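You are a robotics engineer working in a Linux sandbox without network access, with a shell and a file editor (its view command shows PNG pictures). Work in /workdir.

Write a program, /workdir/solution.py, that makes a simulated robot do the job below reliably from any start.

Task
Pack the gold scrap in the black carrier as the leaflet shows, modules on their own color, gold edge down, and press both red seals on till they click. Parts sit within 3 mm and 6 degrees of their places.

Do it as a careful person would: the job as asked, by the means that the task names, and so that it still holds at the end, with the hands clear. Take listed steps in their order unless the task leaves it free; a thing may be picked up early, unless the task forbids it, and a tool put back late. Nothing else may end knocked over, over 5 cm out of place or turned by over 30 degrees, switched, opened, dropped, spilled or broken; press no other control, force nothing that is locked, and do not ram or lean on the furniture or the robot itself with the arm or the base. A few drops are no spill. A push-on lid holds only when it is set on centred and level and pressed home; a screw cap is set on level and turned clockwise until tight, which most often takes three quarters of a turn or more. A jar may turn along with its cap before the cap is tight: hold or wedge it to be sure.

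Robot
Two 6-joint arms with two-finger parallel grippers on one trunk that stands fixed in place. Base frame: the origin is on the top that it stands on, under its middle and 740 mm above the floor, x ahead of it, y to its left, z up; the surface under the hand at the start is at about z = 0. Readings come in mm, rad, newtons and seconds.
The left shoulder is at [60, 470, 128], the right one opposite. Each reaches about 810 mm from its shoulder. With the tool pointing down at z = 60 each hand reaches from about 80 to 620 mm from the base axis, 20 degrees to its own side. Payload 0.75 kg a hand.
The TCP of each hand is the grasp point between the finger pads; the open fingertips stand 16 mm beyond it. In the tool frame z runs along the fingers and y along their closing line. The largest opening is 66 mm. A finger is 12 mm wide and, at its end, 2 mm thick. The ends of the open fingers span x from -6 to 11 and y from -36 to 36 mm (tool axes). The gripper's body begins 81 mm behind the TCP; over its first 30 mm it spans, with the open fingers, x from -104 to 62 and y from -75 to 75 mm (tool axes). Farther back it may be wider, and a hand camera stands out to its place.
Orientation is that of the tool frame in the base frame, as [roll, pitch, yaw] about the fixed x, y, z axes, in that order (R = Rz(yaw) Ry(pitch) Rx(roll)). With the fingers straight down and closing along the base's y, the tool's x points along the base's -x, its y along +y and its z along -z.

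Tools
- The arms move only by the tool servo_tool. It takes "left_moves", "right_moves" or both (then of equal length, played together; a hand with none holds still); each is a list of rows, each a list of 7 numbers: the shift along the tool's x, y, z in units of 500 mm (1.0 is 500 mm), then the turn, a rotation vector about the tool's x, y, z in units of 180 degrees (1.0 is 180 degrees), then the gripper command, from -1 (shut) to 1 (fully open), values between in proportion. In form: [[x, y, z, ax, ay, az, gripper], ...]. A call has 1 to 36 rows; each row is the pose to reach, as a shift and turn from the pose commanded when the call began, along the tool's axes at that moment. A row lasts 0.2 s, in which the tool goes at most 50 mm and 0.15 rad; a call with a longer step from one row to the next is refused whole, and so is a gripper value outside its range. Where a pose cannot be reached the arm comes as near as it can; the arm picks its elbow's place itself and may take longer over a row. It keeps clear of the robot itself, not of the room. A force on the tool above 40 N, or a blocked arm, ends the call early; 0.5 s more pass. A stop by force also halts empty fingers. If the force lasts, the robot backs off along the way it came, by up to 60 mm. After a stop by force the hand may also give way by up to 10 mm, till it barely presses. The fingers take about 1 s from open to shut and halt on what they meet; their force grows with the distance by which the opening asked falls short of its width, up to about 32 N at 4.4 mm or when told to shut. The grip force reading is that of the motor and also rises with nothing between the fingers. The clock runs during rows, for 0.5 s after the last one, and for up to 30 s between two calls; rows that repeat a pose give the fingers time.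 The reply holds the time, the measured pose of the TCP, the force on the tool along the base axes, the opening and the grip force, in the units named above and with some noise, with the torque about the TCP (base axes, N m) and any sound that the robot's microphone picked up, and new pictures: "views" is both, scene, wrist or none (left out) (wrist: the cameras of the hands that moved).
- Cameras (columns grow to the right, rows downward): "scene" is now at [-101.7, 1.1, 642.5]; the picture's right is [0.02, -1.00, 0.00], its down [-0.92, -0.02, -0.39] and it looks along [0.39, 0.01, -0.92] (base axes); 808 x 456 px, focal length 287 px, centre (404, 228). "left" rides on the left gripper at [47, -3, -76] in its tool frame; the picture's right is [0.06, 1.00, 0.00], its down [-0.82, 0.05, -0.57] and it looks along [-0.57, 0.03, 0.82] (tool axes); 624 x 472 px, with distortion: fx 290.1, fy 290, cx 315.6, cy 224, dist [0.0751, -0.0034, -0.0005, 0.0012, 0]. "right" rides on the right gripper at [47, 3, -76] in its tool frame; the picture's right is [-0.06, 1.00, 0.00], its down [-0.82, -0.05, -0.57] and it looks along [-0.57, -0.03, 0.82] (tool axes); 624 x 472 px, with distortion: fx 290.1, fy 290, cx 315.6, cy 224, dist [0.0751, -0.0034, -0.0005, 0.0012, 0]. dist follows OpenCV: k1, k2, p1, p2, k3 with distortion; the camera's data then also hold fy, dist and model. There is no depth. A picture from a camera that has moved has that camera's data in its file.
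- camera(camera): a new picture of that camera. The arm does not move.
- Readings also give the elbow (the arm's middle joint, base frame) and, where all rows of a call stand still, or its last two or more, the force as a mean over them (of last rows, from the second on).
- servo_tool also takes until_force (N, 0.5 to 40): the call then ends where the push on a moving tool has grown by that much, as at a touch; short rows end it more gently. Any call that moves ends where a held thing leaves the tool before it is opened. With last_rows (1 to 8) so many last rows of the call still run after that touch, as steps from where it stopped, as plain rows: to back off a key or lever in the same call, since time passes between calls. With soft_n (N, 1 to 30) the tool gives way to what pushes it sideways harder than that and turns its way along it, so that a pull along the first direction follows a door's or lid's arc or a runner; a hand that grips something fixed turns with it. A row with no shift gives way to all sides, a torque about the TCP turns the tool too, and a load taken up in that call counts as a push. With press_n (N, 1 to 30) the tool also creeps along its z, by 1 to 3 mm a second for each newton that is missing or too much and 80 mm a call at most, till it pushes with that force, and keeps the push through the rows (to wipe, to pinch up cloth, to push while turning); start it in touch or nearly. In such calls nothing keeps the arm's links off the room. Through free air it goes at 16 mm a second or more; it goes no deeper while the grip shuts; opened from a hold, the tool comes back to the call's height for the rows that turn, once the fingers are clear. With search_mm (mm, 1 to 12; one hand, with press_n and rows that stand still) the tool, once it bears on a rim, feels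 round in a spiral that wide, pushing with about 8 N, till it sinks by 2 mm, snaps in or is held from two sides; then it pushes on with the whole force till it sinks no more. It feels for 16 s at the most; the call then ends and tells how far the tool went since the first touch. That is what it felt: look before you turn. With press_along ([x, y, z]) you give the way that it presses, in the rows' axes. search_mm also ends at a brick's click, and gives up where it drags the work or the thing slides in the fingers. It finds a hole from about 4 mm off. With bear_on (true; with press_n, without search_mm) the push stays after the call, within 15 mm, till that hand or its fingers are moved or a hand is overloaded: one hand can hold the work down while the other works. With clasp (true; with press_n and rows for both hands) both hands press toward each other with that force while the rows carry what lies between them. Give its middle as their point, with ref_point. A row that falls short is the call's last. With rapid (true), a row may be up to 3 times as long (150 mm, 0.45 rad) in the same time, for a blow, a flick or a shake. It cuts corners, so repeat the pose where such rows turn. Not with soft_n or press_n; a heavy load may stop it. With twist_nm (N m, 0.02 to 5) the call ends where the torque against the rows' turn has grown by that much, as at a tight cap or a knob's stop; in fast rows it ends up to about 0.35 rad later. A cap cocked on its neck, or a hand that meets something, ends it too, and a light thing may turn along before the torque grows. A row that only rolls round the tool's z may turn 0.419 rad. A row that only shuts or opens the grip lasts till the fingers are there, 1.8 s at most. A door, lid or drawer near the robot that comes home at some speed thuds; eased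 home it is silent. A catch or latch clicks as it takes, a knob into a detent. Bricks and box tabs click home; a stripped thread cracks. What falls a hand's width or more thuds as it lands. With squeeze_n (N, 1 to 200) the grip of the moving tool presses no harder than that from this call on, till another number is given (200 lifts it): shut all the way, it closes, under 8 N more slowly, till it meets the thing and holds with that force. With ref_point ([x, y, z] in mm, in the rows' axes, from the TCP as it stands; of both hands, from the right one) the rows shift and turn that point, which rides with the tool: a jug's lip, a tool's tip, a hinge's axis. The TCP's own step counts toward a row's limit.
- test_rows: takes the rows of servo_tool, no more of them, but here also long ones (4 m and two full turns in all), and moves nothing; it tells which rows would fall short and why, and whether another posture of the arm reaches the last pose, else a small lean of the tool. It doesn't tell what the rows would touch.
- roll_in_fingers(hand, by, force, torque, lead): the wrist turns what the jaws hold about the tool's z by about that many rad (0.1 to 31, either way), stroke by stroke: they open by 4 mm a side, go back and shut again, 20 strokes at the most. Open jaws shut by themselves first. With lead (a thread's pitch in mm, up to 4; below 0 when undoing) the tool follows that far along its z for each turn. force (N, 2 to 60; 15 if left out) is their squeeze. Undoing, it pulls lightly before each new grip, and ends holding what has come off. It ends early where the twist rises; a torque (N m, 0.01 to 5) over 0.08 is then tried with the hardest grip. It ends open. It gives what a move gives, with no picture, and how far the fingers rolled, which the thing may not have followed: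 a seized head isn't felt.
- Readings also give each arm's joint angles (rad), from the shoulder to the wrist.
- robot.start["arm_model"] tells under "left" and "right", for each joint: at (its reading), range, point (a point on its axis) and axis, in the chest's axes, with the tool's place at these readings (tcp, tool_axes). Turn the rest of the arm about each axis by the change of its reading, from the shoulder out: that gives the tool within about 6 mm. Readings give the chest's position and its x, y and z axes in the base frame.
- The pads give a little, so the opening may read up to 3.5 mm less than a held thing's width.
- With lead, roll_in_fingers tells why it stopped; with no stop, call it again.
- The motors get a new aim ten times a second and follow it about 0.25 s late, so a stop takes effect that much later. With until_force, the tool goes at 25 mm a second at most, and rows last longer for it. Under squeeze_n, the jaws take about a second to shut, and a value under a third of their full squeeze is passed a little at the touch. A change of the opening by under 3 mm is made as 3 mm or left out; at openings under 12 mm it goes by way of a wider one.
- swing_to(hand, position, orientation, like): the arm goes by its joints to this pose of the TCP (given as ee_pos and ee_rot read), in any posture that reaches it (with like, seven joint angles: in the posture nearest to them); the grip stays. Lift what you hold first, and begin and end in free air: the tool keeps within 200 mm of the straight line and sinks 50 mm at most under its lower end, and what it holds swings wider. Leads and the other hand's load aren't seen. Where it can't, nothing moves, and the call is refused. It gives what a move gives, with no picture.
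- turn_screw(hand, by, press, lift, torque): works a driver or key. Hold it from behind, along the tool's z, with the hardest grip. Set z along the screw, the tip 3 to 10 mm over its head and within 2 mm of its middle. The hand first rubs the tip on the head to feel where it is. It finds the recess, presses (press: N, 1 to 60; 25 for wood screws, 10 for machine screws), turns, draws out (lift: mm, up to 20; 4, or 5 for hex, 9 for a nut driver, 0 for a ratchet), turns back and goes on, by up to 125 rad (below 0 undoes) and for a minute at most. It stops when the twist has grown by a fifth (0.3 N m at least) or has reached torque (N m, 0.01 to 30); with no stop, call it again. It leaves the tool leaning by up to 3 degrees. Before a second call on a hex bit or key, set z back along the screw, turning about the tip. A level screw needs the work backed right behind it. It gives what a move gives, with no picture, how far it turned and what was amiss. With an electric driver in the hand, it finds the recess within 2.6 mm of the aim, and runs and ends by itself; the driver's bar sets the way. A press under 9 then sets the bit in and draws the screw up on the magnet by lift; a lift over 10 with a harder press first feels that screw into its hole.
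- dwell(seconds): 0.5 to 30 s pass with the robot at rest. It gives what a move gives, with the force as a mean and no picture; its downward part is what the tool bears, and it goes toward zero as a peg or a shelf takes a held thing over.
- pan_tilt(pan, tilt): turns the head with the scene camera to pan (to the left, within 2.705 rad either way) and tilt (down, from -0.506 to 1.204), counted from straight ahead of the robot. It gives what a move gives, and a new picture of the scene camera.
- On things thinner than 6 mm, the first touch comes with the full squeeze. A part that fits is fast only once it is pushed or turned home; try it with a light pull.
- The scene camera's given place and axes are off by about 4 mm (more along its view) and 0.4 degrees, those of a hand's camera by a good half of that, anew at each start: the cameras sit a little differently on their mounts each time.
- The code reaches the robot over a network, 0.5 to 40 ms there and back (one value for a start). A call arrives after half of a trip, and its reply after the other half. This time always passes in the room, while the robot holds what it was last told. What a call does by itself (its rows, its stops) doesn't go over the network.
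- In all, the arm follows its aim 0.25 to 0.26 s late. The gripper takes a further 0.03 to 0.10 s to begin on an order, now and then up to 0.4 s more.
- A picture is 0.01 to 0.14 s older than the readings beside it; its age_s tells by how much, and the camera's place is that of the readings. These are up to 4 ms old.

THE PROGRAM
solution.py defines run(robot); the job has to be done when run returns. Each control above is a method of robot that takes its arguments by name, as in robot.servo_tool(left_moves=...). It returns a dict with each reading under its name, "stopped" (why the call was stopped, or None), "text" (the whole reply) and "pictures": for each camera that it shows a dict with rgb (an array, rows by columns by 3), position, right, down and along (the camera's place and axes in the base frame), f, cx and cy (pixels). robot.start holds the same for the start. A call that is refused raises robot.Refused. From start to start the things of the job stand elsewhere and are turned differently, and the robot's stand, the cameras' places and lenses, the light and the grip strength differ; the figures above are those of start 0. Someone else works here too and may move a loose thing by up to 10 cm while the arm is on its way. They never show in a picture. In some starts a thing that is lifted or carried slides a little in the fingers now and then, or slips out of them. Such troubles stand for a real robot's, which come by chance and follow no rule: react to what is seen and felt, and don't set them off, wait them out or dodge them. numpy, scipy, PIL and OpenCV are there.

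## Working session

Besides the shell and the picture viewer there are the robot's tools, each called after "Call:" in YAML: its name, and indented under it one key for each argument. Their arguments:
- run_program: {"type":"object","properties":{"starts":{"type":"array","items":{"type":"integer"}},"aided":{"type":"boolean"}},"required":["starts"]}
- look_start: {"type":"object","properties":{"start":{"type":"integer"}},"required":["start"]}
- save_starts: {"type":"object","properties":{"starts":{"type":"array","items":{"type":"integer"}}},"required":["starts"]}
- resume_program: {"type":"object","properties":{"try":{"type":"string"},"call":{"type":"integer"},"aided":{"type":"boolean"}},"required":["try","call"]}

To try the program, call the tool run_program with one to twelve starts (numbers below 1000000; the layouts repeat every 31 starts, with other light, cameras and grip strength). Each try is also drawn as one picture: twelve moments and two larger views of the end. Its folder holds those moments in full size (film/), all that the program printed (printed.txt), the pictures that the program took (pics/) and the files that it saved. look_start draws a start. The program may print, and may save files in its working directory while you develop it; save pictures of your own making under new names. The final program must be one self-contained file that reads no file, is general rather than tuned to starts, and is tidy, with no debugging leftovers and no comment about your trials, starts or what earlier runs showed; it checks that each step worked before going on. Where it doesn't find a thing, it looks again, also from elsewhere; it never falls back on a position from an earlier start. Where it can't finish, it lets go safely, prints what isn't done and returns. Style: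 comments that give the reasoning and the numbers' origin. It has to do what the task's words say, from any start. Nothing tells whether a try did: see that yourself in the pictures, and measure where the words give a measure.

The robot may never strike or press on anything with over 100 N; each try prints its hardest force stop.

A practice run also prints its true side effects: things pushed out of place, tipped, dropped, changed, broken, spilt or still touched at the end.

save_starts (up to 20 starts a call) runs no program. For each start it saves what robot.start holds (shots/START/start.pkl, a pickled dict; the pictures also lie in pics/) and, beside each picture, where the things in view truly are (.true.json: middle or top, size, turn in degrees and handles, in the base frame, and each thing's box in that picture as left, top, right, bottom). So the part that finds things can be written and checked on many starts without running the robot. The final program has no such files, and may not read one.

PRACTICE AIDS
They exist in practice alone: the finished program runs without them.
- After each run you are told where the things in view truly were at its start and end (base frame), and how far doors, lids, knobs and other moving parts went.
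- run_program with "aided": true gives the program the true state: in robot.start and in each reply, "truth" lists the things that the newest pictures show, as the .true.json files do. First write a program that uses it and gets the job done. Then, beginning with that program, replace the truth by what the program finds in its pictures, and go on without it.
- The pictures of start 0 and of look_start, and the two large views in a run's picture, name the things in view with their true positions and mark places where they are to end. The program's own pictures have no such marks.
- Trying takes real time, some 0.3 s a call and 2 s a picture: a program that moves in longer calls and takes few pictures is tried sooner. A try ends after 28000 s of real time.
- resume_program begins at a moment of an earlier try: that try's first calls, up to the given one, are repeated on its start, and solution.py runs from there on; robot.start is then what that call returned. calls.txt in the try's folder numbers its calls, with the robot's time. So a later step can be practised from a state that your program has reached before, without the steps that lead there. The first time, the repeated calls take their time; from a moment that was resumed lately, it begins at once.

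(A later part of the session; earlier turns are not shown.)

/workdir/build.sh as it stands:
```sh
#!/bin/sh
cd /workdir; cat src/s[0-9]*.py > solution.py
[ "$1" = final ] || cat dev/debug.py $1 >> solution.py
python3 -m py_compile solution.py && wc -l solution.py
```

```bash
cd /workdir; cat src/s3b_hunt.py
```

```text
class Hunt:
    """The search, in several pictures at once, for a thing that may have fallen and may lie anyhow."""
    CELL, SIZE = 4.0, np.array([71, 71, 24])        # a grid over 28 x 28 x 9 cm

    def __init__(self, thing, others, middle, fallen):
        self.thing, self.shape, self.others, self.views = thing, thing.shape, others, []
        self.twins = twins(thing, others)
        # The least height of its upright axis.  An untouched chip may lean on its block, but only a fall
        # turns a thing over, and a module cannot come to rest on its top edge.
        after_fall = -0.7 if thing.kind in MODULES else -1.1
        self.least_upright = 0.8 if thing.kind == "lid" else after_fall if fallen else 0.5
        self.corner = np.r_[middle[:2] - self.CELL * (self.SIZE[:2] // 2), max(0, middle[2] - 25)]
        self.cells = self.corner + self.CELL * np.indices(self.SIZE).reshape(3, -1).T
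        self.colour = np.zeros(len(self.cells))     # for each cell, the pictures' votes that the thing is there
        self.random = np.random.default_rng(0)
        self.rows = self.shape.samples[::len(self.shape.samples) // 350 + 1]
        self.aspects = unit(self.random.normal(size=(200, 3)))      # from each, the body hides some of its edges
        self.exposed = ~np.array([hidden(self.rows[:, :3], 1e3 * way, self.shape.boxes, -0.4) for way in self.aspects])

    def cell(self, points):
        index = np.clip(np.round((points - self.corner) / self.CELL).astype(int), 0, self.SIZE - 1)
        return index @ (self.SIZE[1] * self.SIZE[2], self.SIZE[2], 1)

    def add(self, view):
        """Take in a picture.  It has no vote where known things hide a cell or account for the colour."""
        eye, seen = view.world()[:3, 3], np.ones(len(self.cells), bool)
        for other in self.others:
            back = inv(other.world())
            seen &= ~in_parts(lambda cells: hidden(cells, apply(back, eye), other.shape.boxes, -0.5),
                              apply(back, self.cells), 2000)
        stripes = [(t.world(), np.array([SLOT_X[1 + 3 * MODULES.index(self.thing.kind)], 0, FLOOR, 27, 51, 0]))
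                   for t in self.others if t.kind == "carrier" and self.thing.kind in MODULES]
        unclaimed = view.without(bodies(self.twins) + stripes).free
        likeness = [view.likeness(view.logs(0.7), colour, self.shape.spread) for colour in self.shape.core_colours]
        likeness = cv2.GaussianBlur(np.max(likeness, 0), (0, 0), 2)
        uv = view.project(apply(inv(view.world()), self.cells))
        self.colour += seen * view.sample((np.minimum(2 * likeness, 1) - 0.4) * unclaimed, uv, cv2.BORDER_CONSTANT)
        self.views.append((view, seen))

    def densest(self):
        """The place, low over the table, with the most of the thing's colour; None if there is hardly any."""
        votes = gaussian_filter(np.maximum(self.colour, 0).reshape(self.SIZE), 1.5).ravel()
        votes *= self.cells[:, 2] < self.corner[2] + 30
        return self.cells[votes.argmax()] if votes.max() > 0.2 * len(self.views) else None

    def colour_merit(self, poses):
        return self.colour[self.cell(apply_each(poses, self.shape.core))].mean(1) / len(self.views)

    def gold_merit(self, poses):
        """A module's outline is the same upside down: how much more golden its contacts are than its top."""
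        total = np.zeros(len(poses))
        for view, _ in self.views if self.thing.kind in MODULES else ():
            low, high = (view.project(apply_each(inv(view.world()) @ poses, np.linspace((-55, 0, z), (55, 0, z), 6)))
                         for z in (3, MODULE_HEIGHT - 3))
            excess = (view.sample(view.logs(0.7), low) - view.sample(view.logs(0.7), high)) @ GOLD
            total += np.clip(excess / 0.4, -1, 1).mean(1)
        return total / len(self.views)

    def edge_merit(self, poses, blur):
        """How much of the outline, in each of these poses, lies on edges in the pictures."""
        rows, total = self.rows, np.zeros(len(poses))
        line = rows[:, 18].astype(int)
        weight = np.bincount(line)[line] ** -0.5
        for view, seen in self.views:
            back, logs = inv(view.world()), view.logs(blur)
            eyes = np.einsum("nji,nj->ni", poses[:, :3, :3], view.world()[:3, 3] - poses[:, :3, 3])
            first, second = (eyes @ rows[:, i:i + 3].T > (rows[:, :3] * rows[:, i:i + 3]).sum(1) for i in (6, 9))
            exposed = self.exposed[(eyes @ self.aspects.T).argmax(1)]
            n, k = ((first != second) & exposed & in_stance(rows, poses)).nonzero()
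            points, along, out = (np.einsum("nij,nj->ni", poses[n, :3, :3], rows[k, i:i + 3]) for i in (0, 3, 12))
            points += poses[n, :3, 3]
            uv = view.project(apply(back, points))
            along, out = (view.project(apply(back, points + 0.05 * d)) - uv for d in (along, out))
            normal = unit(np.c_[along[:, 1], -along[:, 0]])
            step = 1.5 * blur * normal * np.sign((out * normal).sum(1))[:, None]
            fall = ((view.sample(logs, uv - step) - view.sample(logs, uv + step)) * rows[k, 15:18]).sum(1)
            shows = seen[self.cell(points)] * view.sample(view.free, uv, cv2.BORDER_CONSTANT)
            total += np.bincount(n, (np.clip(fall / 0.3, 0, 1) - CHANCE) * shows * weight[k], len(poses))
        return total / len(self.views)

    def possible(self, poses):
        """Whether these poses keep the thing above the table and out of its twins."""
        box = self.shape.boxes[0]
        lowest = apply_each(poses, box[:3] + box[3:] * CUBE)[..., 2].min(1)
        allowed = (lowest > -5) & (poses[:, 2, 2] > self.least_upright)
        for twin in self.twins:
            core = apply_each(inv(twin.world()) @ poses, self.shape.core)
            allowed &= (abs(core - box[:3]) < box[3:] + 2).all(2).mean(1) < 0.3
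        return allowed

    def mutated(self, poses, sigma, leaps=0.0):
        """Shifted and turned by about sigma mm; a share of them leap to where they look much alike."""
        count, random = len(poses), self.random
        box = self.shape.boxes[int(self.thing.kind == "lid")]       # the lid turns about its handle
        lever = np.sqrt((box[3:] ** 2).sum() - box[3:] ** 2)
        d = sigma * random.normal(size=(count, 6)) * (random.random((count, 6)) < 0.6) / np.r_[1, 1, 1, lever]
        leap = random.random(count) < leaps
        d[leap, 0] += PITCH * random.integers(-1, 2, leap.sum()) * (self.thing.kind in MODULES)
        d[leap, 3] += np.pi * random.choice([0, 0, 1, 1, 0.5, -0.5, 0.2, -0.2], leap.sum())
        return poses @ turned_about(Rotation.from_rotvec(d[:, 3:]), box[:3], box[:3] + d[:, :3])

    def evolve(self, poses, merit, sigma, children, keep, leaps=0.0):
        """Each pose gives way to its best mutation; the best of these are kept, but no two alike."""
        brood = np.concatenate([poses] + [self.mutated(poses, sigma, leaps) for _ in range(children)])
        scores = in_parts(lambda P: np.where(self.possible(P), merit(P), -np.inf), brood, 500).reshape(children + 1, -1)
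        poses = brood.reshape(children + 1, -1, 4, 4)[scores.argmax(0), np.arange(len(poses))]
        order = np.argsort(-scores.max(0))[:np.isfinite(scores.max(0)).sum()]
        marks = apply_each(poses[order], [(0, 0, 0), (0, 0, 20), (self.shape.extent * (self.shape.period > 90), 0, 0)])
        return poses[order[np.sort(np.unique(np.round(marks / 7), axis=0, return_index=True)[1])[:keep]]]

    def search(self, last):
        """The likeliest poses: from where the colour is, or from under its last pose, to where the edges fit."""
        count, random, core = 100000, self.random, self.shape.core
        odds = np.maximum(self.colour, 0.01) ** 4
        poses = turned_about(Rotation.random(count, random), core[random.integers(0, len(core), count)],
                             self.cells[random.choice(len(odds), count, p=odds / odds.sum())])
        for sigma, children, keep in ((0, 0, 5000), (6, 12, 2500), (3, 12, 1200)):
            poses = self.evolve(poses, self.colour_merit, sigma, children, keep)
        below = np.array([raised(flattened(last), height) for height in np.linspace(0, 40, 1500)])
        poses = np.concatenate([poses, self.mutated(below, 7)])
        # Ever sharper pictures, smaller steps and fewer survivors.
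        for blur, sigma, children, keep in ((3, 4, 6, 600), (3, 3, 12, 300), (2.2, 2.5, 20, 150),
                                            (1.6, 2, 30, 80), (1.6, 1.4, 40, 40), (1.1, 1, 60, 20),
                                            (1.1, 0.6, 80, 10), (0.8, 0.4, 100, 4)):
            poses = self.evolve(poses, lambda P: self.edge_merit(P, blur) + 4 * self.colour_merit(P)
                                + 3 * self.gold_merit(P), sigma, children, keep, 0.3)
        return poses

    def refined(self, kalman, T, doubt):
        """(evidence, share of its outline that is found, pose, filter) of a fit to all the pictures."""
        trial, fits = Filter(kalman), []
        trial.forget(self.thing.block, doubt)
        self.thing.base, self.thing.parent = T, None
        for view, _ in self.views:
            fits.append(Fit(trial, view, self.thing, self.others))
            trial.accept(fits[-1])
        share = sum(fit.hits for fit in fits) / (sum(fit.expected for fit in fits) + 30)
        T = self.thing.local(trial.x)
        evidence = np.mean([fit.evidence - fit.surprise / 10 for fit in fits]) + 2 * self.gold_merit(T[None])[0]
        return evidence, share, T, trial

    def settled(self, T):
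        """A pose that is level, or on the table, as far as the cameras can tell is made exactly so; its doubt."""
        if self.thing.kind == "bar" and T[2, 2] < 0:        # it is the same upside down
            T = T @ shift(z=BAR_HEIGHT) @ turn(0, np.pi)
        if self.shape.period == 1:      # a round one: any side of it may be called the lowest
            T = T @ turn(2, np.arctan2(T[2, 1], T[2, 0]))
        box, axis = self.shape.boxes[0], abs(T[2, :3]).argmax()
        upward = T[:3, axis] * np.sign(T[2, axis])
        level = turned_about(Rotation.from_rotvec([np.cross(upward, UP)]), *[apply(T, box[:3])] * 2)[0] @ T
        corners = box[:3] + box[3:] * CUBE
        if abs(apply(level, corners) - apply(T, corners))[:, 2].max() > 2:
            return T, ASKEW
        lowest = apply(level, self.shape.surface())[:, 2].min()
        if lowest < 2.5:
            return raised(level, -lowest), np.minimum(ASKEW, RESTING)
        return level, np.minimum(ASKEW, LEVEL)

    def conclude(self, kalman, last):
        """Place the thing where the pictures agree on it; whether they do."""
        evidence, share, T, _ = max((self.refined(kalman, T, ASKEW) for T in self.search(last)), key=lambda r: r[0])
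        if share + evidence / 10 < 0.63:        # a wrong pose finds up to half of its outline, on faint edges
            self.thing.put(last, ASKEW)
            return False
        trial = self.refined(kalman, *self.settled(T))[3]
        kalman.x, kalman.P = trial.x, trial.P
        return True
```

```bash
cd /workdir && ./build.sh dev/drop.py
```

```text
2402 solution.py
```

Call:
run_program:
  starts: [156,160,140,143,146,149,152,164]
  aided: true

```text
start 156: the program ran to its end; ended at 5753 s after 1984 calls; force stops 0; side effects: none; picture: runs/037_start156/film.png
truly, at the start (base frame, mm): shipping carrier middle [165.0, 169.0, 26.0], turned 171.0 degrees; memory module middle [235.0, -81.0, 23.0], turned -90.0 degrees; memory module middle [235.0, -159.0, 23.0], turned -90.0 degrees; memory module middle [235.0, -107.0, 23.0], turned -90.0 degrees; memory module middle [235.0, -185.0, 23.0], turned -90.0 degrees; memory module middle [235.0, -55.0, 23.0], turned -90.0 degrees; memory module middle [235.0, -133.0, 23.0], turned -90.0 degrees; large ceramic chip middle [382.0, -27.0, 20.0], turned -90.0 degrees; large ceramic chip middle [380.0, -165.0, 20.0], turned -90.0 degrees; small ceramic chip middle [378.0, -100.0, 20.0], turned -86.0 degrees; small ceramic chip middle [384.0, -228.0, 20.0], turned -82.0 degrees; keeper bar middle [383.0, 200.0, 8.0], turned -90.0 degrees; carrier lid middle [384.0, 552.0, 37.0], turned -26.0 degrees; press seal middle [275.0, 8.0, 9.0], turned -83.0 degrees; press seal middle [379.0, 84.0, 9.0], turned 77.0 degrees; packing leaflet middle [569.0, 170.0, 133.0], turned -90.0 degrees
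truly, at the end (base frame, mm): shipping carrier middle [166.0, 175.0, 26.0], turned 172.0 degrees; memory module middle [265.0, 161.0, 23.0], turned -8.0 degrees; memory module middle [225.0, 167.0, 23.0], turned 173.0 degrees; memory module middle [244.0, 164.0, 23.0], turned -8.0 degrees; memory module middle [166.0, 175.0, 23.0], turned -7.0 degrees; memory module middle [205.0, 170.0, 23.0], turned -8.0 degrees; memory module middle [186.0, 172.0, 23.0], turned -7.0 degrees; large ceramic chip middle [123.0, 219.0, 18.0], turned -8.0 degrees; large ceramic chip middle [113.0, 144.0, 18.0], turned -8.0 degrees; small ceramic chip middle [72.0, 225.0, 18.0], turned 173.0 degrees; small ceramic chip middle [63.0, 151.0, 18.0], turned 83.0 degrees; keeper bar middle [215.0, 168.0, 46.0], turned 172.0 degrees; carrier lid middle [165.0, 175.0, 45.0], turned -8.0 degrees; press seal middle [37.0, 357.0, 9.0], turned 81.0 degrees; press seal middle [316.0, 155.0, 22.0], turned -120.0 degrees
the right arm was stopped: dropped on purpose: left the tool
the green module has slipped out
the green module does not go down into its place
the green module does not go down into its place
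the green module does not go down into its place
the right arm was stopped: dropped on purpose: left the tool
the green module has slipped out
the green module is nowhere to be seen
the green module is nowhere to be seen
the green module is nowhere to be seen
the green module is nowhere to be seen
the green module is nowhere to be seen
the green module is nowhere to be seen
the fingers missed the green module
the green module does not go down into its place
the green module does not go down into its place
the green module does not go down into its place
the left arm was stopped: dropped on purpose: left the tool
the blue module has slipped out
the blue module does not go down into its place
the right arm was stopped: dropped on purpose: left the tool
the blue module has slipped out
the blue module does not sit right
the blue module is not where it was
the left arm was stopped: dropped on purpose: left the tool
the bar has slipped out
the left arm was stopped: dropped on purpose: left the tool
the lid has slipped out
the left arm was stopped: dropped on purpose: left the tool
the seal has slipped out
no hand can bring the seal to its place
no hand can bring the seal to its place
no hand can bring the seal to its place
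no hand can bring the seal to its place
no hand can bring the seal to its place
no hand can bring the seal to its place
no hand can bring the seal to its place
no hand can bring the seal to its place
no hand can bring the seal to its place
no hand can bring the seal to its place
no hand can bring the seal to its place
GAVE UP seal
Packed and sealed.

start 160: the program ran to its end; ended at 1705 s after 784 calls; force stops 0; side effects: none; picture: runs/037_start160/film.png
truly, at the start (base frame, mm): shipping carrier middle [182.0, 106.0, 26.0], turned -85.0 degrees; memory module middle [285.0, -131.0, 23.0], turned -90.0 degrees; memory module middle [285.0, -209.0, 23.0], turned -90.0 degrees; memory module middle [285.0, -157.0, 23.0], turned -90.0 degrees; memory module middle [285.0, -235.0, 23.0], turned -90.0 degrees; memory module middle [285.0, -105.0, 23.0], turned -90.0 degrees; memory module middle [285.0, -183.0, 23.0], turned -90.0 degrees; large ceramic chip middle [430.0, -70.0, 20.0], turned -90.0 degrees; large ceramic chip middle [431.0, -213.0, 20.0], turned -86.0 degrees; small ceramic chip middle [425.0, -149.0, 20.0], turned -84.0 degrees; small ceramic chip middle [425.0, -278.0, 20.0], turned -79.0 degrees; keeper bar middle [417.0, 198.0, 8.0], turned -65.0 degrees; carrier lid middle [412.0, 425.0, 37.0], turned -1.0 degrees; press seal middle [452.0, 67.0, 9.0], turned -155.0 degrees; press seal middle [485.0, 8.0, 9.0], turned -45.0 degrees; packing leaflet middle [613.0, 101.0, 133.0], turned -89.0 degrees
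truly, at the end (base frame, mm): shipping carrier middle [181.0, 105.0, 26.0], turned -85.0 degrees; memory module middle [174.0, 204.0, 23.0], turned -85.0 degrees; memory module middle [176.0, 164.0, 23.0], turned 95.0 degrees; memory module middle [175.0, 185.0, 23.0], turned 95.0 degrees; memory module middle [181.0, 105.0, 23.0], turned 95.0 degrees; memory module middle [178.0, 145.0, 23.0], turned 95.0 degrees; memory module middle [180.0, 125.0, 23.0], turned -85.0 degrees; large ceramic chip middle [147.0, 55.0, 18.0], turned 4.0 degrees; large ceramic chip middle [223.0, 60.0, 18.0], turned 5.0 degrees; small ceramic chip middle [152.0, 4.0, 18.0], turned -85.0 degrees; small ceramic chip middle [228.0, 9.0, 18.0], turned 5.0 degrees; keeper bar middle [177.0, 154.0, 46.0], turned -85.0 degrees; carrier lid middle [181.0, 104.0, 45.0], turned -85.0 degrees; press seal middle [169.0, 256.0, 22.0], turned -176.0 degrees; press seal middle [194.0, -46.0, 22.0], turned 25.0 degrees
the right arm was stopped: dropped on purpose: left the tool
the green module has slipped out
the right arm was stopped: dropped on purpose: left the tool
the green module has slipped out
the right arm was stopped: dropped on purpose: left the tool
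the green module has slipped out
the right arm was stopped: stopped in row 6 (right hand): the held thing left the tool; the commanded pose is now the measured one
the blue module has slipped out
the right hand does not settle where it should
the right arm was stopped: dropped on purpose: left the tool
the large chip has slipped out
the left arm was stopped: dropped on purpose: left the tool
the lid has slipped out
Packed and sealed.

start 140: the program ran to its end; ended at 1529 s after 676 calls; force stops 0; side effects: none; picture: runs/037_start140/film.png
truly, at the start (base frame, mm): shipping carrier middle [246.0, -75.0, 26.0], turned -111.0 degrees; memory module middle [285.0, -331.0, 23.0], turned -90.0 degrees; memory module middle [285.0, -409.0, 23.0], turned -90.0 degrees; memory module middle [285.0, -357.0, 23.0], turned -90.0 degrees; memory module middle [292.0, -436.0, 23.0], turned -90.0 degrees; memory module middle [285.0, -305.0, 23.0], turned -90.0 degrees; memory module middle [285.0, -383.0, 23.0], turned -90.0 degrees; large ceramic chip middle [432.0, -266.0, 20.0], turned -86.0 degrees; large ceramic chip middle [430.0, -415.0, 20.0], turned -90.0 degrees; small ceramic chip middle [421.0, -347.0, 20.0], turned -91.0 degrees; small ceramic chip middle [430.0, -480.0, 20.0], turned -90.0 degrees; keeper bar middle [440.0, 11.0, 8.0], turned -87.0 degrees; carrier lid middle [285.0, 278.0, 37.0], turned 154.0 degrees; press seal middle [458.0, -153.0, 9.0], turned 129.0 degrees; press seal middle [504.0, -353.0, 9.0], turned -148.0 degrees; packing leaflet middle [616.0, -79.0, 133.0], turned -91.0 degrees
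truly, at the end (base frame, mm): shipping carrier middle [246.0, -76.0, 26.0], turned -111.0 degrees; memory module middle [282.0, 18.0, 23.0], turned 68.0 degrees; memory module middle [267.0, -20.0, 23.0], turned -111.0 degrees; memory module middle [275.0, -2.0, 23.0], turned -111.0 degrees; memory module middle [247.0, -76.0, 23.0], turned 69.0 degrees; memory module middle [261.0, -39.0, 23.0], turned 69.0 degrees; memory module middle [254.0, -57.0, 23.0], turned -111.0 degrees; large ceramic chip middle [193.0, -108.0, 18.0], turned -21.0 degrees; large ceramic chip middle [263.0, -135.0, 18.0], turned -22.0 degrees; small ceramic chip middle [174.0, -155.0, 18.0], turned 69.0 degrees; small ceramic chip middle [245.0, -182.0, 18.0], turned 68.0 degrees; keeper bar middle [263.0, -30.0, 46.0], turned -112.0 degrees; carrier lid middle [246.0, -76.0, 45.0], turned -112.0 degrees; press seal middle [301.0, 66.0, 22.0], turned 13.0 degrees; press seal middle [190.0, -217.0, 22.0], turned 83.0 degrees
the right arm was stopped: stopped in row 6 (right hand): the held thing left the tool; the commanded pose is now the measured one
the green module has slipped out
the right arm was stopped: dropped on purpose: left the tool
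the small chip has slipped out
the right arm was stopped: dropped on purpose: left the tool
the seal has slipped out
Packed and sealed.

start 143: the program ran to its end; ended at 1608 s after 747 calls; force stops 0; side effects: none; picture: runs/037_start143/film.png
truly, at the start (base frame, mm): shipping carrier middle [246.0, 79.0, 26.0], turned -88.0 degrees; memory module middle [235.0, -181.0, 23.0], turned -90.0 degrees; memory module middle [235.0, -259.0, 23.0], turned -90.0 degrees; memory module middle [235.0, -207.0, 23.0], turned -90.0 degrees; memory module middle [234.0, -285.0, 23.0], turned -90.0 degrees; memory module middle [235.0, -155.0, 23.0], turned -90.0 degrees; memory module middle [235.0, -233.0, 23.0], turned -90.0 degrees; large ceramic chip middle [385.0, -113.0, 20.0], turned -95.0 degrees; large ceramic chip middle [377.0, -269.0, 20.0], turned -90.0 degrees; small ceramic chip middle [370.0, -197.0, 20.0], turned -87.0 degrees; small ceramic chip middle [374.0, -328.0, 20.0], turned -86.0 degrees; keeper bar middle [405.0, 180.0, 8.0], turned -90.0 degrees; carrier lid middle [290.0, 449.0, 37.0], turned 73.0 degrees; press seal middle [373.0, 45.0, 9.0], turned 164.0 degrees; press seal middle [370.0, -22.0, 9.0], turned -9.0 degrees; packing leaflet middle [535.0, 1.0, 133.0], turned -92.0 degrees
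truly, at the end (base frame, mm): shipping carrier middle [246.0, 79.0, 26.0], turned -88.0 degrees; memory module middle [243.0, 179.0, 23.0], turned -88.0 degrees; memory module middle [244.0, 138.0, 23.0], turned -88.0 degrees; memory module middle [244.0, 159.0, 23.0], turned 92.0 degrees; memory module middle [246.0, 79.0, 23.0], turned -88.0 degrees; memory module middle [245.0, 118.0, 23.0], turned 92.0 degrees; memory module middle [245.0, 99.0, 23.0], turned 92.0 degrees; large ceramic chip middle [209.0, 29.0, 18.0], turned 2.0 degrees; large ceramic chip middle [285.0, 31.0, 18.0], turned 2.0 degrees; small ceramic chip middle [211.0, -22.0, 18.0], turned 92.0 degrees; small ceramic chip middle [288.0, -19.0, 18.0], turned -178.0 degrees; keeper bar middle [244.0, 129.0, 46.0], turned -88.0 degrees; carrier lid middle [246.0, 80.0, 45.0], turned 92.0 degrees; press seal middle [241.0, 231.0, 22.0], turned -150.0 degrees; press seal middle [251.0, -73.0, 22.0], turned -65.0 degrees; dead circuit board middle [600.0, -490.0, 8.0], turned -85.0 degrees
the left arm was stopped: dropped on purpose: left the tool
the green module has slipped out
the left arm was stopped: dropped on purpose: left the tool
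the green module has slipped out
the right arm was stopped: dropped on purpose: left the tool
the blue module has slipped out
the left arm was stopped: dropped on purpose: left the tool
the lid has slipped out
the right arm was stopped: dropped on purpose: left the tool
the seal has slipped out
Packed and sealed.

start 146: the program ran to its end; ended at 1686 s after 758 calls; force stops 0; side effects: none; picture: runs/037_start146/film.png
truly, at the start (base frame, mm): shipping carrier middle [214.0, 31.0, 26.0], turned -111.0 degrees; memory module middle [285.0, -231.0, 23.0], turned -90.0 degrees; memory module middle [285.0, -309.0, 23.0], turned -90.0 degrees; memory module middle [285.0, -257.0, 23.0], turned -90.0 degrees; memory module middle [285.0, -335.0, 23.0], turned -90.0 degrees; memory module middle [285.0, -205.0, 23.0], turned -90.0 degrees; memory module middle [285.0, -283.0, 23.0], turned -90.0 degrees; large ceramic chip middle [431.0, -180.0, 20.0], turned -95.0 degrees; large ceramic chip middle [430.0, -315.0, 20.0], turned -90.0 degrees; small ceramic chip middle [419.0, -243.0, 20.0], turned -87.0 degrees; small ceramic chip middle [423.0, -382.0, 20.0], turned -76.0 degrees; keeper bar middle [463.0, 14.0, 8.0], turned -95.0 degrees; carrier lid middle [433.0, 411.0, 37.0], turned -168.0 degrees; press seal middle [483.0, -91.0, 9.0], turned 179.0 degrees; press seal middle [385.0, -93.0, 9.0], turned 10.0 degrees; packing leaflet middle [619.0, -32.0, 133.0], turned -92.0 degrees
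truly, at the end (base frame, mm): shipping carrier middle [212.0, 33.0, 26.0], turned -111.0 degrees; memory module middle [247.0, 127.0, 23.0], turned 69.0 degrees; memory module middle [233.0, 89.0, 23.0], turned -111.0 degrees; memory module middle [240.0, 108.0, 23.0], turned 69.0 degrees; memory module middle [212.0, 33.0, 23.0], turned 70.0 degrees; memory module middle [226.0, 70.0, 23.0], turned 69.0 degrees; memory module middle [219.0, 52.0, 23.0], turned 69.0 degrees; large ceramic chip middle [159.0, 1.0, 18.0], turned -111.0 degrees; large ceramic chip middle [230.0, -25.0, 18.0], turned -21.0 degrees; small ceramic chip middle [142.0, -45.0, 18.0], turned -21.0 degrees; small ceramic chip middle [212.0, -73.0, 18.0], turned 159.0 degrees; keeper bar middle [229.0, 80.0, 46.0], turned 69.0 degrees; carrier lid middle [211.0, 33.0, 45.0], turned 69.0 degrees; press seal middle [157.0, -109.0, 22.0], turned -147.0 degrees; press seal middle [266.0, 175.0, 22.0], turned -57.0 degrees
the right arm was stopped: dropped on purpose: left the tool
the large chip has slipped out
the right arm was stopped: dropped on purpose: left the tool
the small chip has slipped out
the small chip is not where it was
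the left arm was stopped: dropped on purpose: left the tool
the lid has slipped out
the right arm was stopped: dropped on purpose: left the tool
the seal has slipped out
the left arm was stopped: left hand out of reach, approached as far as the arm can: row 12 (row 12: the arm can't take that pose from this posture; short by 18.0 mm and 0.07 rad)
Packed and sealed.

start 149: the program ran to its end; ended at 2294 s after 937 calls; force stops 0; side effects: none; picture: runs/037_start149/film.png
truly, at the start (base frame, mm): shipping carrier middle [282.0, -104.0, 26.0], turned 171.0 degrees; memory module middle [285.0, -331.0, 23.0], turned -90.0 degrees; memory module middle [285.0, -409.0, 23.0], turned -90.0 degrees; memory module middle [285.0, -357.0, 23.0], turned -90.0 degrees; memory module middle [285.0, -435.0, 23.0], turned -90.0 degrees; memory module middle [285.0, -305.0, 23.0], turned -90.0 degrees; memory module middle [285.0, -383.0, 23.0], turned -90.0 degrees; large ceramic chip middle [428.0, -278.0, 20.0], turned -83.0 degrees; large ceramic chip middle [431.0, -420.0, 20.0], turned -93.0 degrees; small ceramic chip middle [435.0, -363.0, 17.0], turned -86.0 degrees; small ceramic chip middle [420.0, -481.0, 20.0], turned -95.0 degrees; keeper bar middle [225.0, 72.0, 8.0], turned -5.0 degrees; carrier lid middle [226.0, 269.0, 37.0], turned -179.0 degrees; press seal middle [450.0, 92.0, 9.0], turned -78.0 degrees; press seal middle [504.0, -270.0, 9.0], turned -147.0 degrees
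truly, at the end (base frame, mm): shipping carrier middle [284.0, -95.0, 26.0], turned 173.0 degrees; memory module middle [383.0, -107.0, 23.0], turned 173.0 degrees; memory module middle [344.0, -102.0, 23.0], turned -7.0 degrees; memory module middle [364.0, -105.0, 23.0], turned -7.0 degrees; memory module middle [284.0, -96.0, 23.0], turned -7.0 degrees; memory module middle [324.0, -100.0, 23.0], turned -7.0 degrees; memory module middle [304.0, -97.0, 23.0], turned -7.0 degrees; large ceramic chip middle [242.0, -52.0, 18.0], turned 83.0 degrees; large ceramic chip middle [232.0, -127.0, 18.0], turned 83.0 degrees; small ceramic chip middle [191.0, -45.0, 18.0], turned -7.0 degrees; small ceramic chip middle [181.0, -121.0, 18.0], turned 172.0 degrees; keeper bar middle [333.0, -101.0, 46.0], turned 172.0 degrees; carrier lid middle [283.0, -94.0, 45.0], turned -7.0 degrees; press seal middle [133.0, -77.0, 22.0], turned -38.0 degrees; press seal middle [435.0, -114.0, 22.0], turned 38.0 degrees
the small chip is nowhere to be seen
the right arm was stopped: dropped on purpose: left the tool
the green module has slipped out
the right arm was stopped: dropped on purpose: left the tool
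the blue module has slipped out
the right arm was stopped: dropped on purpose: left the tool
the blue module has slipped out
the right arm was stopped: dropped on purpose: left the tool
the bar has slipped out
the left arm was stopped: dropped on purpose: left the tool
the lid has slipped out
the right arm was stopped: dropped on purpose: left the tool
the seal has slipped out
the seal is not where it was
the left arm was stopped: dropped on purpose: left the tool
the seal has slipped out
Packed and sealed.

start 152: the program ran to its end; ended at 1616 s after 713 calls; force stops 0; side effects: none; picture: runs/037_start152/film.png
truly, at the start (base frame, mm): shipping carrier middle [305.0, -38.0, 26.0], turned -89.0 degrees; memory module middle [285.0, -281.0, 23.0], turned -90.0 degrees; memory module middle [285.0, -359.0, 23.0], turned -90.0 degrees; memory module middle [285.0, -307.0, 23.0], turned -90.0 degrees; memory module middle [285.0, -385.0, 23.0], turned -90.0 degrees; memory module middle [285.0, -255.0, 23.0], turned -90.0 degrees; memory module middle [285.0, -333.0, 23.0], turned -90.0 degrees; large ceramic chip middle [434.0, -226.0, 20.0], turned -96.0 degrees; large ceramic chip middle [429.0, -357.0, 20.0], turned -96.0 degrees; small ceramic chip middle [430.0, -295.0, 20.0], turned -90.0 degrees; small ceramic chip middle [430.0, -430.0, 20.0], turned -90.0 degrees; keeper bar middle [440.0, 72.0, 8.0], turned 82.0 degrees; carrier lid middle [325.0, 278.0, 37.0], turned -13.0 degrees; press seal middle [447.0, -140.0, 9.0], turned -31.0 degrees; press seal middle [492.0, 69.0, 9.0], turned 1.0 degrees; packing leaflet middle [619.0, -30.0, 133.0], turned -90.0 degrees
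truly, at the end (base frame, mm): shipping carrier middle [304.0, -38.0, 26.0], turned -89.0 degrees; memory module middle [302.0, 63.0, 23.0], turned -89.0 degrees; memory module middle [303.0, 22.0, 23.0], turned 91.0 degrees; memory module middle [303.0, 42.0, 23.0], turned 91.0 degrees; memory module middle [304.0, -38.0, 23.0], turned 91.0 degrees; memory module middle [303.0, 2.0, 23.0], turned -89.0 degrees; memory module middle [303.0, -17.0, 23.0], turned -89.0 degrees; large ceramic chip middle [267.0, -87.0, 18.0], turned -179.0 degrees; large ceramic chip middle [344.0, -84.0, 18.0], turned 1.0 degrees; small ceramic chip middle [268.0, -137.0, 18.0], turned -179.0 degrees; small ceramic chip middle [344.0, -135.0, 18.0], turned 1.0 degrees; keeper bar middle [303.0, 12.0, 46.0], turned 90.0 degrees; carrier lid middle [304.0, -39.0, 45.0], turned 91.0 degrees; press seal middle [307.0, -190.0, 22.0], turned 60.0 degrees; press seal middle [302.0, 114.0, 22.0], turned -39.0 degrees
the right arm was stopped: dropped on purpose: left the tool
the green module has slipped out
the right arm was stopped: dropped on purpose: left the tool
the green module has slipped out
the right arm was stopped: dropped on purpose: left the tool
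the blue module has slipped out
the left arm was stopped: dropped on purpose: left the tool
the bar has slipped out
the left arm was stopped: dropped on purpose: left the tool
the seal has slipped out
the right arm was stopped: stopped in row 6 (right hand): the held thing left the tool; the commanded pose is now the measured one
the seal has slipped out
the right arm was stopped: dropped on purpose: left the tool
the seal has slipped out
Packed and sealed.

start 164: the program ran to its end; ended at 2515 s after 1002 calls; force stops 0; side effects: none; picture: runs/037_start164/film.png
truly, at the start (base frame, mm): shipping carrier middle [299.0, -55.0, 26.0], turned -93.0 degrees; memory module middle [285.0, -331.0, 23.0], turned -90.0 degrees; memory module middle [285.0, -409.0, 23.0], turned -90.0 degrees; memory module middle [285.0, -357.0, 23.0], turned -90.0 degrees; memory module middle [285.0, -435.0, 23.0], turned -90.0 degrees; memory module middle [285.0, -305.0, 23.0], turned -90.0 degrees; memory module middle [285.0, -383.0, 23.0], turned -90.0 degrees; large ceramic chip middle [427.0, -270.0, 20.0], turned -92.0 degrees; large ceramic chip middle [431.0, -417.0, 20.0], turned -87.0 degrees; small ceramic chip middle [427.0, -350.0, 20.0], turned -90.0 degrees; small ceramic chip middle [430.0, -480.0, 20.0], turned -90.0 degrees; keeper bar middle [429.0, 34.0, 8.0], turned 90.0 degrees; carrier lid middle [259.0, 339.0, 37.0], turned 87.0 degrees; press seal middle [436.0, -189.0, 9.0], turned -29.0 degrees; press seal middle [527.0, -319.0, 9.0], turned -13.0 degrees; packing leaflet middle [588.0, -44.0, 133.0], turned -84.0 degrees
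truly, at the end (base frame, mm): shipping carrier middle [300.0, -54.0, 26.0], turned -92.0 degrees; memory module middle [303.0, 46.0, 23.0], turned -93.0 degrees; memory module middle [301.0, 6.0, 23.0], turned 88.0 degrees; memory module middle [302.0, 25.0, 23.0], turned 88.0 degrees; memory module middle [299.0, -54.0, 23.0], turned -92.0 degrees; memory module middle [301.0, -14.0, 23.0], turned -92.0 degrees; memory module middle [301.0, -34.0, 23.0], turned -92.0 degrees; large ceramic chip middle [260.0, -101.0, 18.0], turned 177.0 degrees; large ceramic chip middle [335.0, -104.0, 18.0], turned 178.0 degrees; small ceramic chip middle [257.0, -152.0, 18.0], turned 88.0 degrees; small ceramic chip middle [334.0, -154.0, 18.0], turned 88.0 degrees; keeper bar middle [301.0, -3.0, 46.0], turned 88.0 degrees; carrier lid middle [299.0, -53.0, 45.0], turned -92.0 degrees; press seal middle [306.0, 98.0, 22.0], turned -50.0 degrees; press seal middle [293.0, -206.0, 22.0], turned -110.0 degrees
the right arm was stopped: dropped on purpose: left the tool
the green module has slipped out
the left arm was stopped: stopped in row 6 (left hand): the held thing left the tool; the commanded pose is now the measured one
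the green module has slipped out
the right arm was stopped: right hand out of reach, approached as far as the arm can: row 18 (row 18: the arm can't take that pose from this posture; short by 5.0 mm and 0.017 rad)
the right arm was stopped: dropped on purpose: left the tool
the green module has slipped out
the right hand does not settle where it should
the right hand does not settle where it should
the right hand does not settle where it should
the right hand does not settle where it should
the right arm was stopped: right hand out of reach, approached as far as the arm can: row 1 (row 1: the arm can't take that pose from this posture; short by 14.0 mm and 0.035 rad)
the right hand does not settle where it should
the right arm was stopped: stopped in row 6 (right hand): the held thing left the tool; the commanded pose is now the measured one
the green module has slipped out
the right arm was stopped: dropped on purpose: left the tool
the blue module has slipped out
the blue module is not where it was
the right arm was stopped: dropped on purpose: left the tool
the small chip has slipped out
the small chip does not go down into its place
the bar is not where it was
the left arm was stopped: dropped on purpose: left the tool
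the bar has slipped out
the left arm was stopped: dropped on purpose: left the tool
the lid has slipped out
the right arm was stopped: dropped on purpose: left the tool
the seal has slipped out
the right arm was stopped: dropped on purpose: left the tool
the seal has slipped out
Packed and sealed.
```

```bash
cd /workdir; grep -E 'DROP|TROUBLE|FOUND|NOTYET|GAVE|!!' runs/037_start156/log.txt | cut -c1-200 | head -90
```

```text
  69.1 #31    FOUND small chip? v3 3.7/0.75 3.7/0.75 3.7/0.75 3.6/0.75 3.7/0.75 [380.2 -99.6  16.1] yaw -176.5 tilt 0.2 ERR [2.2 0.5 0.1] true yaw -86.0 tilt 0
 103.1 #42    FOUND small chip? v3 3.6/0.71 3.6/0.71 3.6/0.71 3.5/0.70 3.6/0.70 [ 384.8 -228.    16.2] yaw 7.8 tilt 0.1 ERR [0.8 0.  0.2] true yaw -82.0 tilt 0
 140.0 #52    !! servo_tool None ['heard: thud']
 141.7 #54 DROP green module2 carry 14 [333.3   0.2 314. ] yaw 75.4 tilt 17.6 0.0
 141.7 #54 TROUBLE the right arm was stopped: dropped on purpose: left the tool
 141.7 #54 TROUBLE the green module has slipped out
 183.3 #65    FOUND green module2 v3 5.0/0.77 5.0/0.77 5.0/0.77 5.1/0.77 5.1/0.77 [365.4  29.8   9.5] yaw -100.1 tilt 104.0 ERR [3.  1.3 0.8] true yaw 170.0 tilt 102
 396.1 #151 TROUBLE the green module does not go down into its place
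 430.6 #177 TROUBLE the green module does not go down into its place
 475.6 #210 TROUBLE the green module does not go down into its place
 553.8 #234    FOUND green module1 v3 2.0/0.62 1.9/0.61 1.8/0.59 1.9/0.61 2.1/0.63 [440.9 -78.9  -0. ] yaw 89.6 tilt 0.0 ERR [ 3.9  2.1 -0. ] true yaw 0.0 tilt 0
 651.9 #272 DROP green module0 lift 5 [ 238.6 -158.    68.9] yaw -1.1 tilt 0.6 0.0
 651.9 #272 TROUBLE the right arm was stopped: dropped on purpose: left the tool
 651.9 #272 TROUBLE the green module has slipped out
 673.8 #282    NOTYET green module0 v3 0.3/0.44 0.4/0.46 0.4/0.45 0.5/0.46 [ 238.6 -158.    68.9] yaw -1.1 tilt 0.6 ERR [ 7.7  0.8 60.9] true yaw -90.0 tilt 0
 692.1 #285    NOTYET green module0 v4 0.7/0.54 0.8/0.53 0.7/0.53 0.7/0.51 [ 238.6 -158.    68.9] yaw -1.1 tilt 0.6 ERR [ 7.7  0.8 60.9] true yaw -90.0 tilt 0
 709.7 #288    NOTYET green module0 v5 0.1/0.49 0.3/0.51 0.4/0.52 0.4/0.52 [ 238.6 -158.    68.9] yaw -1.1 tilt 0.6 ERR [ 7.7  0.8 60.9] true yaw -90.0 tilt 0
 745.3 #299    NOTYET green module0 v3 0.8/0.51 0.7/0.00 0.7/0.00 0.7/0.00 [ 238.6 -158.    68.9] yaw -1.1 tilt 0.6 ERR [ 7.7  0.8 60.9] true yaw -90.0 tilt 0
 777.1 #304    NOTYET green module0 v4 0.6/0.00 0.6/0.00 0.5/0.00 0.5/0.00 [ 238.6 -158.    68.9] yaw -1.1 tilt 0.6 ERR [ 7.7  0.8 60.9] true yaw -90.0 tilt 0
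 777.1 #304 TROUBLE no hand camera can get a view of the place
 810.9 #312    NOTYET green module0 v3 -0.8/0.36 -0.5/0.18 -1.2/0.14 -1.1/0.13 [ 238.6 -158.    68.9] yaw -1.1 tilt 0.6 ERR [ 7.7  0.8 60.9] true yaw -90.0 tilt 0
 810.9 #312 TROUBLE no hand camera can get a view of the place
 837.7 #319    NOTYET green module0 v3 0.6/0.00 0.6/0.00 0.6/0.00 0.6/0.00 [ 238.6 -158.    68.9] yaw -1.1 tilt 0.6 ERR [ 7.7  0.8 60.9] true yaw -90.0 tilt 0
 850.2 #321    NOTYET green module0 v4 0.3/0.47 0.5/0.00 0.5/0.00 0.5/0.00 [ 238.6 -158.    68.9] yaw -1.1 tilt 0.6 ERR [ 7.7  0.8 60.9] true yaw -90.0 tilt 0
 869.0 #324    NOTYET green module0 v5 0.2/0.49 0.4/0.00 0.4/0.00 0.4/0.00 [ 238.6 -158.    68.9] yaw -1.1 tilt 0.6 ERR [ 7.7  0.8 60.9] true yaw -90.0 tilt 0
 893.9 #331    NOTYET green module0 v3 -0.8/0.15 -0.7/0.18 -0.9/0.18 -1.2/0.21 [ 238.6 -158.    68.9] yaw -1.1 tilt 0.6 ERR [ 7.7  0.8 60.9] true yaw -90.0 tilt 0
 907.3 #333    NOTYET green module0 v4 0.4/0.00 0.4/0.00 0.4/0.00 0.4/0.00 [ 238.6 -158.    68.9] yaw -1.1 tilt 0.6 ERR [ 7.7  0.8 60.9] true yaw -90.0 tilt 0
 930.8 #336    NOTYET green module0 v5 0.4/0.00 0.4/0.00 0.3/0.00 0.3/0.00 [ 238.6 -158.    68.9] yaw -1.1 tilt 0.6 ERR [ 7.7  0.8 60.9] true yaw -90.0 tilt 0
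 998.4 #359    NOTYET green module0 v3 0.7/0.00 0.7/0.00 0.6/0.00 0.6/0.00 [ 238.6 -158.    68.9] yaw -1.1 tilt 0.6 ERR [ 7.7  0.8 60.9] true yaw -90.0 tilt 0
1010.2 #361    NOTYET green module0 v4 0.5/0.00 0.4/0.00 0.4/0.00 0.4/0.00 [ 238.6 -158.    68.9] yaw -1.1 tilt 0.6 ERR [ 7.7  0.8 60.9] true yaw -90.0 tilt 0
1041.0 #365    NOTYET green module0 v5 -1.4/0.11 0.2/0.00 0.2/0.00 0.2/0.00 [ 238.6 -158.    68.9] yaw -1.1 tilt 0.6 ERR [ 7.7  0.8 60.9] true yaw -90.0 tilt 0
1097.3 #384    NOTYET green module0 v3 -0.3/0.21 -0.1/0.24 -0.5/0.23 -1.1/0.08 [ 238.6 -158.    68.9] yaw -1.1 tilt 0.6 ERR [ 7.7  0.8 60.9] true yaw -90.0 tilt 0
1112.8 #387    NOTYET green module0 v4 -0.7/0.15 -0.6/0.16 -0.3/0.25 -0.7/0.31 [ 238.6 -158.    68.9] yaw -1.1 tilt 0.6 ERR [ 7.7  0.8 60.9] true yaw -90.0 tilt 0
1128.5 #389    NOTYET green module0 v5 -0.7/0.16 -0.9/0.16 -0.9/0.11 -1.1/0.15 [ 238.6 -158.    68.9] yaw -1.1 tilt 0.6 ERR [ 7.7  0.8 60.9] true yaw -90.0 tilt 0
1175.1 #404 TROUBLE the green module is nowhere to be seen
1200.8 #415    NOTYET green module0 v3 0.4/0.21 0.7/0.48 1.0/0.53 0.8/0.43 [ 238.6 -158.    68.9] yaw -1.1 tilt 0.6 ERR [ 7.7  0.8 60.9] true yaw -90.0 tilt 0
1219.8 #419    NOTYET green module0 v4 0.3/0.25 -0.0/0.60 0.0/0.61 0.0/0.61 [ 238.6 -158.    68.9] yaw -1.1 tilt 0.6 ERR [ 7.7  0.8 60.9] true yaw -90.0 tilt 0
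1235.5 #421    NOTYET green module0 v5 -0.0/0.59 0.0/0.59 -0.1/0.56 -0.1/0.58 [ 238.6 -158.    68.9] yaw -1.1 tilt 0.6 ERR [ 7.7  0.8 60.9] true yaw -90.0 tilt 0
1273.5 #432    NOTYET green module0 v3 -0.3/0.26 -0.1/0.20 -1.4/0.22 -0.7/0.20 [ 238.6 -158.    68.9] yaw -1.1 tilt 0.6 ERR [ 7.7  0.8 60.9] true yaw -90.0 tilt 0
1273.5 #432 TROUBLE no hand camera can get a view of the place
1296.3 #439    NOTYET green module0 v3 -0.1/0.27 -0.1/0.28 -1.1/0.11 -1.7/0.12 [ 238.6 -158.    68.9] yaw -1.1 tilt 0.6 ERR [ 7.7  0.8 60.9] true yaw -90.0 tilt 0
1296.3 #439 TROUBLE no hand camera can get a view of the place
1322.4 #446    NOTYET green module0 v3 0.7/0.00 0.7/0.00 0.7/0.00 0.7/0.00 [ 238.6 -158.    68.9] yaw -1.1 tilt 0.6 ERR [ 7.7  0.8 60.9] true yaw -90.0 tilt 0
1335.5 #448    NOTYET green module0 v4 0.5/0.00 0.5/0.00 0.5/0.00 0.5/0.00 [ 238.6 -158.    68.9] yaw -1.1 tilt 0.6 ERR [ 7.7  0.8 60.9] true yaw -90.0 tilt 0
1362.8 #451    NOTYET green module0 v5 0.5/0.00 0.5/0.00 0.4/0.00 0.4/0.00 [ 238.6 -158.    68.9] yaw -1.1 tilt 0.6 ERR [ 7.7  0.8 60.9] true yaw -90.0 tilt 0
1404.5 #460    NOTYET green module0 v3 1.2/0.00 0.8/0.00 0.7/0.00 0.7/0.00 [ 238.6 -158.    68.9] yaw -1.1 tilt 0.6 ERR [ 7.7  0.8 60.9] true yaw -90.0 tilt 0
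1417.4 #462    NOTYET green module0 v4 0.9/0.00 0.8/0.00 0.7/0.00 0.6/0.00 [ 238.6 -158.    68.9] yaw -1.1 tilt 0.6 ERR [ 7.7  0.8 60.9] true yaw -90.0 tilt 0
1417.4 #462 TROUBLE no hand camera can get a view of the place
1477.3 #484    NOTYET green module0 v3 0.7/0.00 0.7/0.00 0.7/0.00 0.7/0.00 [ 238.6 -158.    68.9] yaw -1.1 tilt 0.6 ERR [ 7.7  0.8 60.9] true yaw -90.0 tilt 0
1490.2 #486    NOTYET green module0 v4 0.5/0.00 0.5/0.00 0.5/0.00 0.5/0.00 [ 238.6 -158.    68.9] yaw -1.1 tilt 0.6 ERR [ 7.7  0.8 60.9] true yaw -90.0 tilt 0
1490.2 #486 TROUBLE no hand camera can get a view of the place
1545.5 #505    NOTYET green module0 v3 0.1/0.22 0.1/0.29 -0.5/0.17 -0.1/0.24 [ 238.6 -158.    68.9] yaw -1.1 tilt 0.6 ERR [ 7.7  0.8 60.9] true yaw -90.0 tilt 0
1561.7 #508    NOTYET green module0 v4 -0.7/0.17 -0.5/0.09 -0.3/0.23 -0.6/0.15 [ 238.6 -158.    68.9] yaw -1.1 tilt 0.6 ERR [ 7.7  0.8 60.9] true yaw -90.0 tilt 0
1578.0 #510    NOTYET green module0 v5 -0.4/0.19 -1.2/0.12 -1.0/0.20 -0.8/0.15 [ 238.6 -158.    68.9] yaw -1.1 tilt 0.6 ERR [ 7.7  0.8 60.9] true yaw -90.0 tilt 0
1624.5 #525 TROUBLE the green module is nowhere to be seen
1655.5 #537    NOTYET green module0 v3 0.1/0.00 0.7/0.00 0.7/0.00 0.3/0.00 [ 238.6 -158.    68.9] yaw -1.1 tilt 0.6 ERR [ 7.7  0.8 60.9] true yaw -90.0 tilt 0
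1668.8 #539    NOTYET green module0 v4 0.4/0.00 0.0/0.32 0.6/0.56 0.5/0.54 [ 238.6 -158.    68.9] yaw -1.1 tilt 0.6 ERR [ 7.7  0.8 60.9] true yaw -90.0 tilt 0
1687.5 #542    NOTYET green module0 v5 0.1/0.58 0.2/0.59 0.2/0.59 0.4/0.55 [ 238.6 -158.    68.9] yaw -1.1 tilt 0.6 ERR [ 7.7  0.8 60.9] true yaw -90.0 tilt 0
1722.3 #552    NOTYET green module0 v3 -0.8/0.19 0.7/0.00 0.7/0.00 0.7/0.00 [ 238.6 -158.    68.9] yaw -1.1 tilt 0.6 ERR [ 7.7  0.8 60.9] true yaw -90.0 tilt 0
1744.7 #555    NOTYET green module0 v4 0.6/0.00 0.5/0.00 0.5/0.00 0.5/0.00 [ 238.6 -158.    68.9] yaw -1.1 tilt 0.6 ERR [ 7.7  0.8 60.9] true yaw -90.0 tilt 0
1744.7 #555 TROUBLE no hand camera can get a view of the place
1776.3 #562    NOTYET green module0 v3 -0.5/0.20 -0.7/0.32 -0.9/0.14 -1.0/0.22 [ 238.6 -158.    68.9] yaw -1.1 tilt 0.6 ERR [ 7.7  0.8 60.9] true yaw -90.0 tilt 0
1776.3 #562 TROUBLE no hand camera can get a view of the place
1800.9 #569    NOTYET green module0 v3 0.7/0.00 0.7/0.00 0.7/0.00 0.7/0.00 [ 238.6 -158.    68.9] yaw -1.1 tilt 0.6 ERR [ 7.7  0.8 60.9] true yaw -90.0 tilt 0
1813.6 #571    NOTYET green module0 v4 0.5/0.00 0.5/0.00 0.5/0.00 0.5/0.00 [ 238.6 -158.    68.9] yaw -1.1 tilt 0.6 ERR [ 7.7  0.8 60.9] true yaw -90.0 tilt 0
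1813.6 #571 TROUBLE no hand camera can get a view of the place
1843.8 #579    NOTYET green module0 v3 1.2/0.00 0.7/0.00 0.7/0.00 0.7/0.00 [ 238.6 -158.    68.9] yaw -1.1 tilt 0.6 ERR [ 7.7  0.8 60.9] true yaw -90.0 tilt 0
1856.4 #581    NOTYET green module0 v4 0.9/0.00 0.6/0.00 0.5/0.00 0.5/0.00 [ 238.6 -158.    68.9] yaw -1.1 tilt 0.6 ERR [ 7.7  0.8 60.9] true yaw -90.0 tilt 0
1856.4 #581 TROUBLE no hand camera can get a view of the place
1914.3 #603    NOTYET green module0 v3 0.8/0.00 0.8/0.00 0.8/0.00 0.8/0.00 [ 238.6 -158.    68.9] yaw -1.1 tilt 0.6 ERR [ 7.7  0.8 60.9] true yaw -90.0 tilt 0
1926.3 #605    NOTYET green module0 v4 0.6/0.00 0.6/0.00 0.6/0.00 0.6/0.00 [ 238.6 -158.    68.9] yaw -1.1 tilt 0.6 ERR [ 7.7  0.8 60.9] true yaw -90.0 tilt 0
1926.3 #605 TROUBLE no hand camera can get a view of the place
1980.1 #624    NOTYET green module0 v3 0.0/0.29 -0.3/0.28 -0.0/0.23 -0.3/0.16 [ 238.6 -158.    68.9] yaw -1.1 tilt 0.6 ERR [ 7.7  0.8 60.9] true yaw -90.0 tilt 0
1995.4 #627    NOTYET green module0 v4 -0.5/0.09 -0.1/0.02 -0.6/0.19 -0.5/0.15 [ 238.6 -158.    68.9] yaw -1.1 tilt 0.6 ERR [ 7.7  0.8 60.9] true yaw -90.0 tilt 0
2011.5 #629    NOTYET green module0 v5 -1.6/0.12 -0.8/0.18 -0.6/0.16 -1.1/0.10 [ 238.6 -158.    68.9] yaw -1.1 tilt 0.6 ERR [ 7.7  0.8 60.9] true yaw -90.0 tilt 0
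2056.6 #644 TROUBLE the green module is nowhere to be seen
2087.5 #656    NOTYET green module0 v3 0.1/0.00 0.0/0.00 0.1/0.00 0.7/0.00 [ 238.6 -158.    68.9] yaw -1.1 tilt 0.6 ERR [ 7.7  0.8 60.9] true yaw -90.0 tilt 0
2100.9 #658    NOTYET green module0 v4 0.7/0.48 0.1/0.10 0.7/0.54 0.2/0.55 [ 238.6 -158.    68.9] yaw -1.1 tilt 0.6 ERR [ 7.7  0.8 60.9] true yaw -90.0 tilt 0
2119.6 #661    NOTYET green module0 v5 0.3/0.61 0.4/0.61 0.3/0.60 0.5/0.57 [ 238.6 -158.    68.9] yaw -1.1 tilt 0.6 ERR [ 7.7  0.8 60.9] true yaw -90.0 tilt 0
2153.9 #671    NOTYET green module0 v3 -1.2/0.18 -1.0/0.20 0.7/0.00 0.7/0.00 [ 238.6 -158.    68.9] yaw -1.1 tilt 0.6 ERR [ 7.7  0.8 60.9] true yaw -90.0 tilt 0
2153.9 #671 TROUBLE no hand camera can get a view of the place
2175.8 #678    NOTYET green module0 v3 -1.1/0.15 -1.4/0.08 -1.1/0.19 -0.4/0.34 [ 238.6 -158.    68.9] yaw -1.1 tilt 0.6 ERR [ 7.7  0.8 60.9] true yaw -90.0 tilt 0
2175.8 #678 TROUBLE no hand camera can get a view of the place
2198.7 #685    NOTYET green module0 v3 0.7/0.00 0.7/0.00 0.7/0.00 0.7/0.00 [ 238.6 -158.    68.9] yaw -1.1 tilt 0.6 ERR [ 7.7  0.8 60.9] true yaw -90.0 tilt 0
2210.1 #687    NOTYET green module0 v4 0.5/0.00 0.5/0.00 0.5/0.00 0.5/0.00 [ 238.6 -158.    68.9] yaw -1.1 tilt 0.6 ERR [ 7.7  0.8 60.9] true yaw -90.0 tilt 0
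2234.1 #690    NOTYET green module0 v5 0.7/0.00 0.7/0.00 0.7/0.00 0.7/0.00 [ 238.6 -158.    68.9] yaw -1.1 tilt 0.6 ERR [ 7.7  0.8 60.9] true yaw -90.0 tilt 0
2267.7 #698    NOTYET green module0 v3 1.2/0.00 1.1/0.00 1.1/0.00 1.0/0.00 [ 238.6 -158.    68.9] yaw -1.1 tilt 0.6 ERR [ 7.7  0.8 60.9] true yaw -90.0 tilt 0
2279.3 #700    NOTYET green module0 v4 0.9/0.00 0.9/0.00 0.9/0.00 0.8/0.00 [ 238.6 -158.    68.9] yaw -1.1 tilt 0.6 ERR [ 7.7  0.8 60.9] true yaw -90.0 tilt 0
2279.3 #700 TROUBLE no hand camera can get a view of the place
2336.2 #722    NOTYET green module0 v3 0.7/0.00 0.7/0.00 0.7/0.00 0.7/0.00 [ 238.6 -158.    68.9] yaw -1.1 tilt 0.6 ERR [ 7.7  0.8 60.9] true yaw -90.0 tilt 0
```

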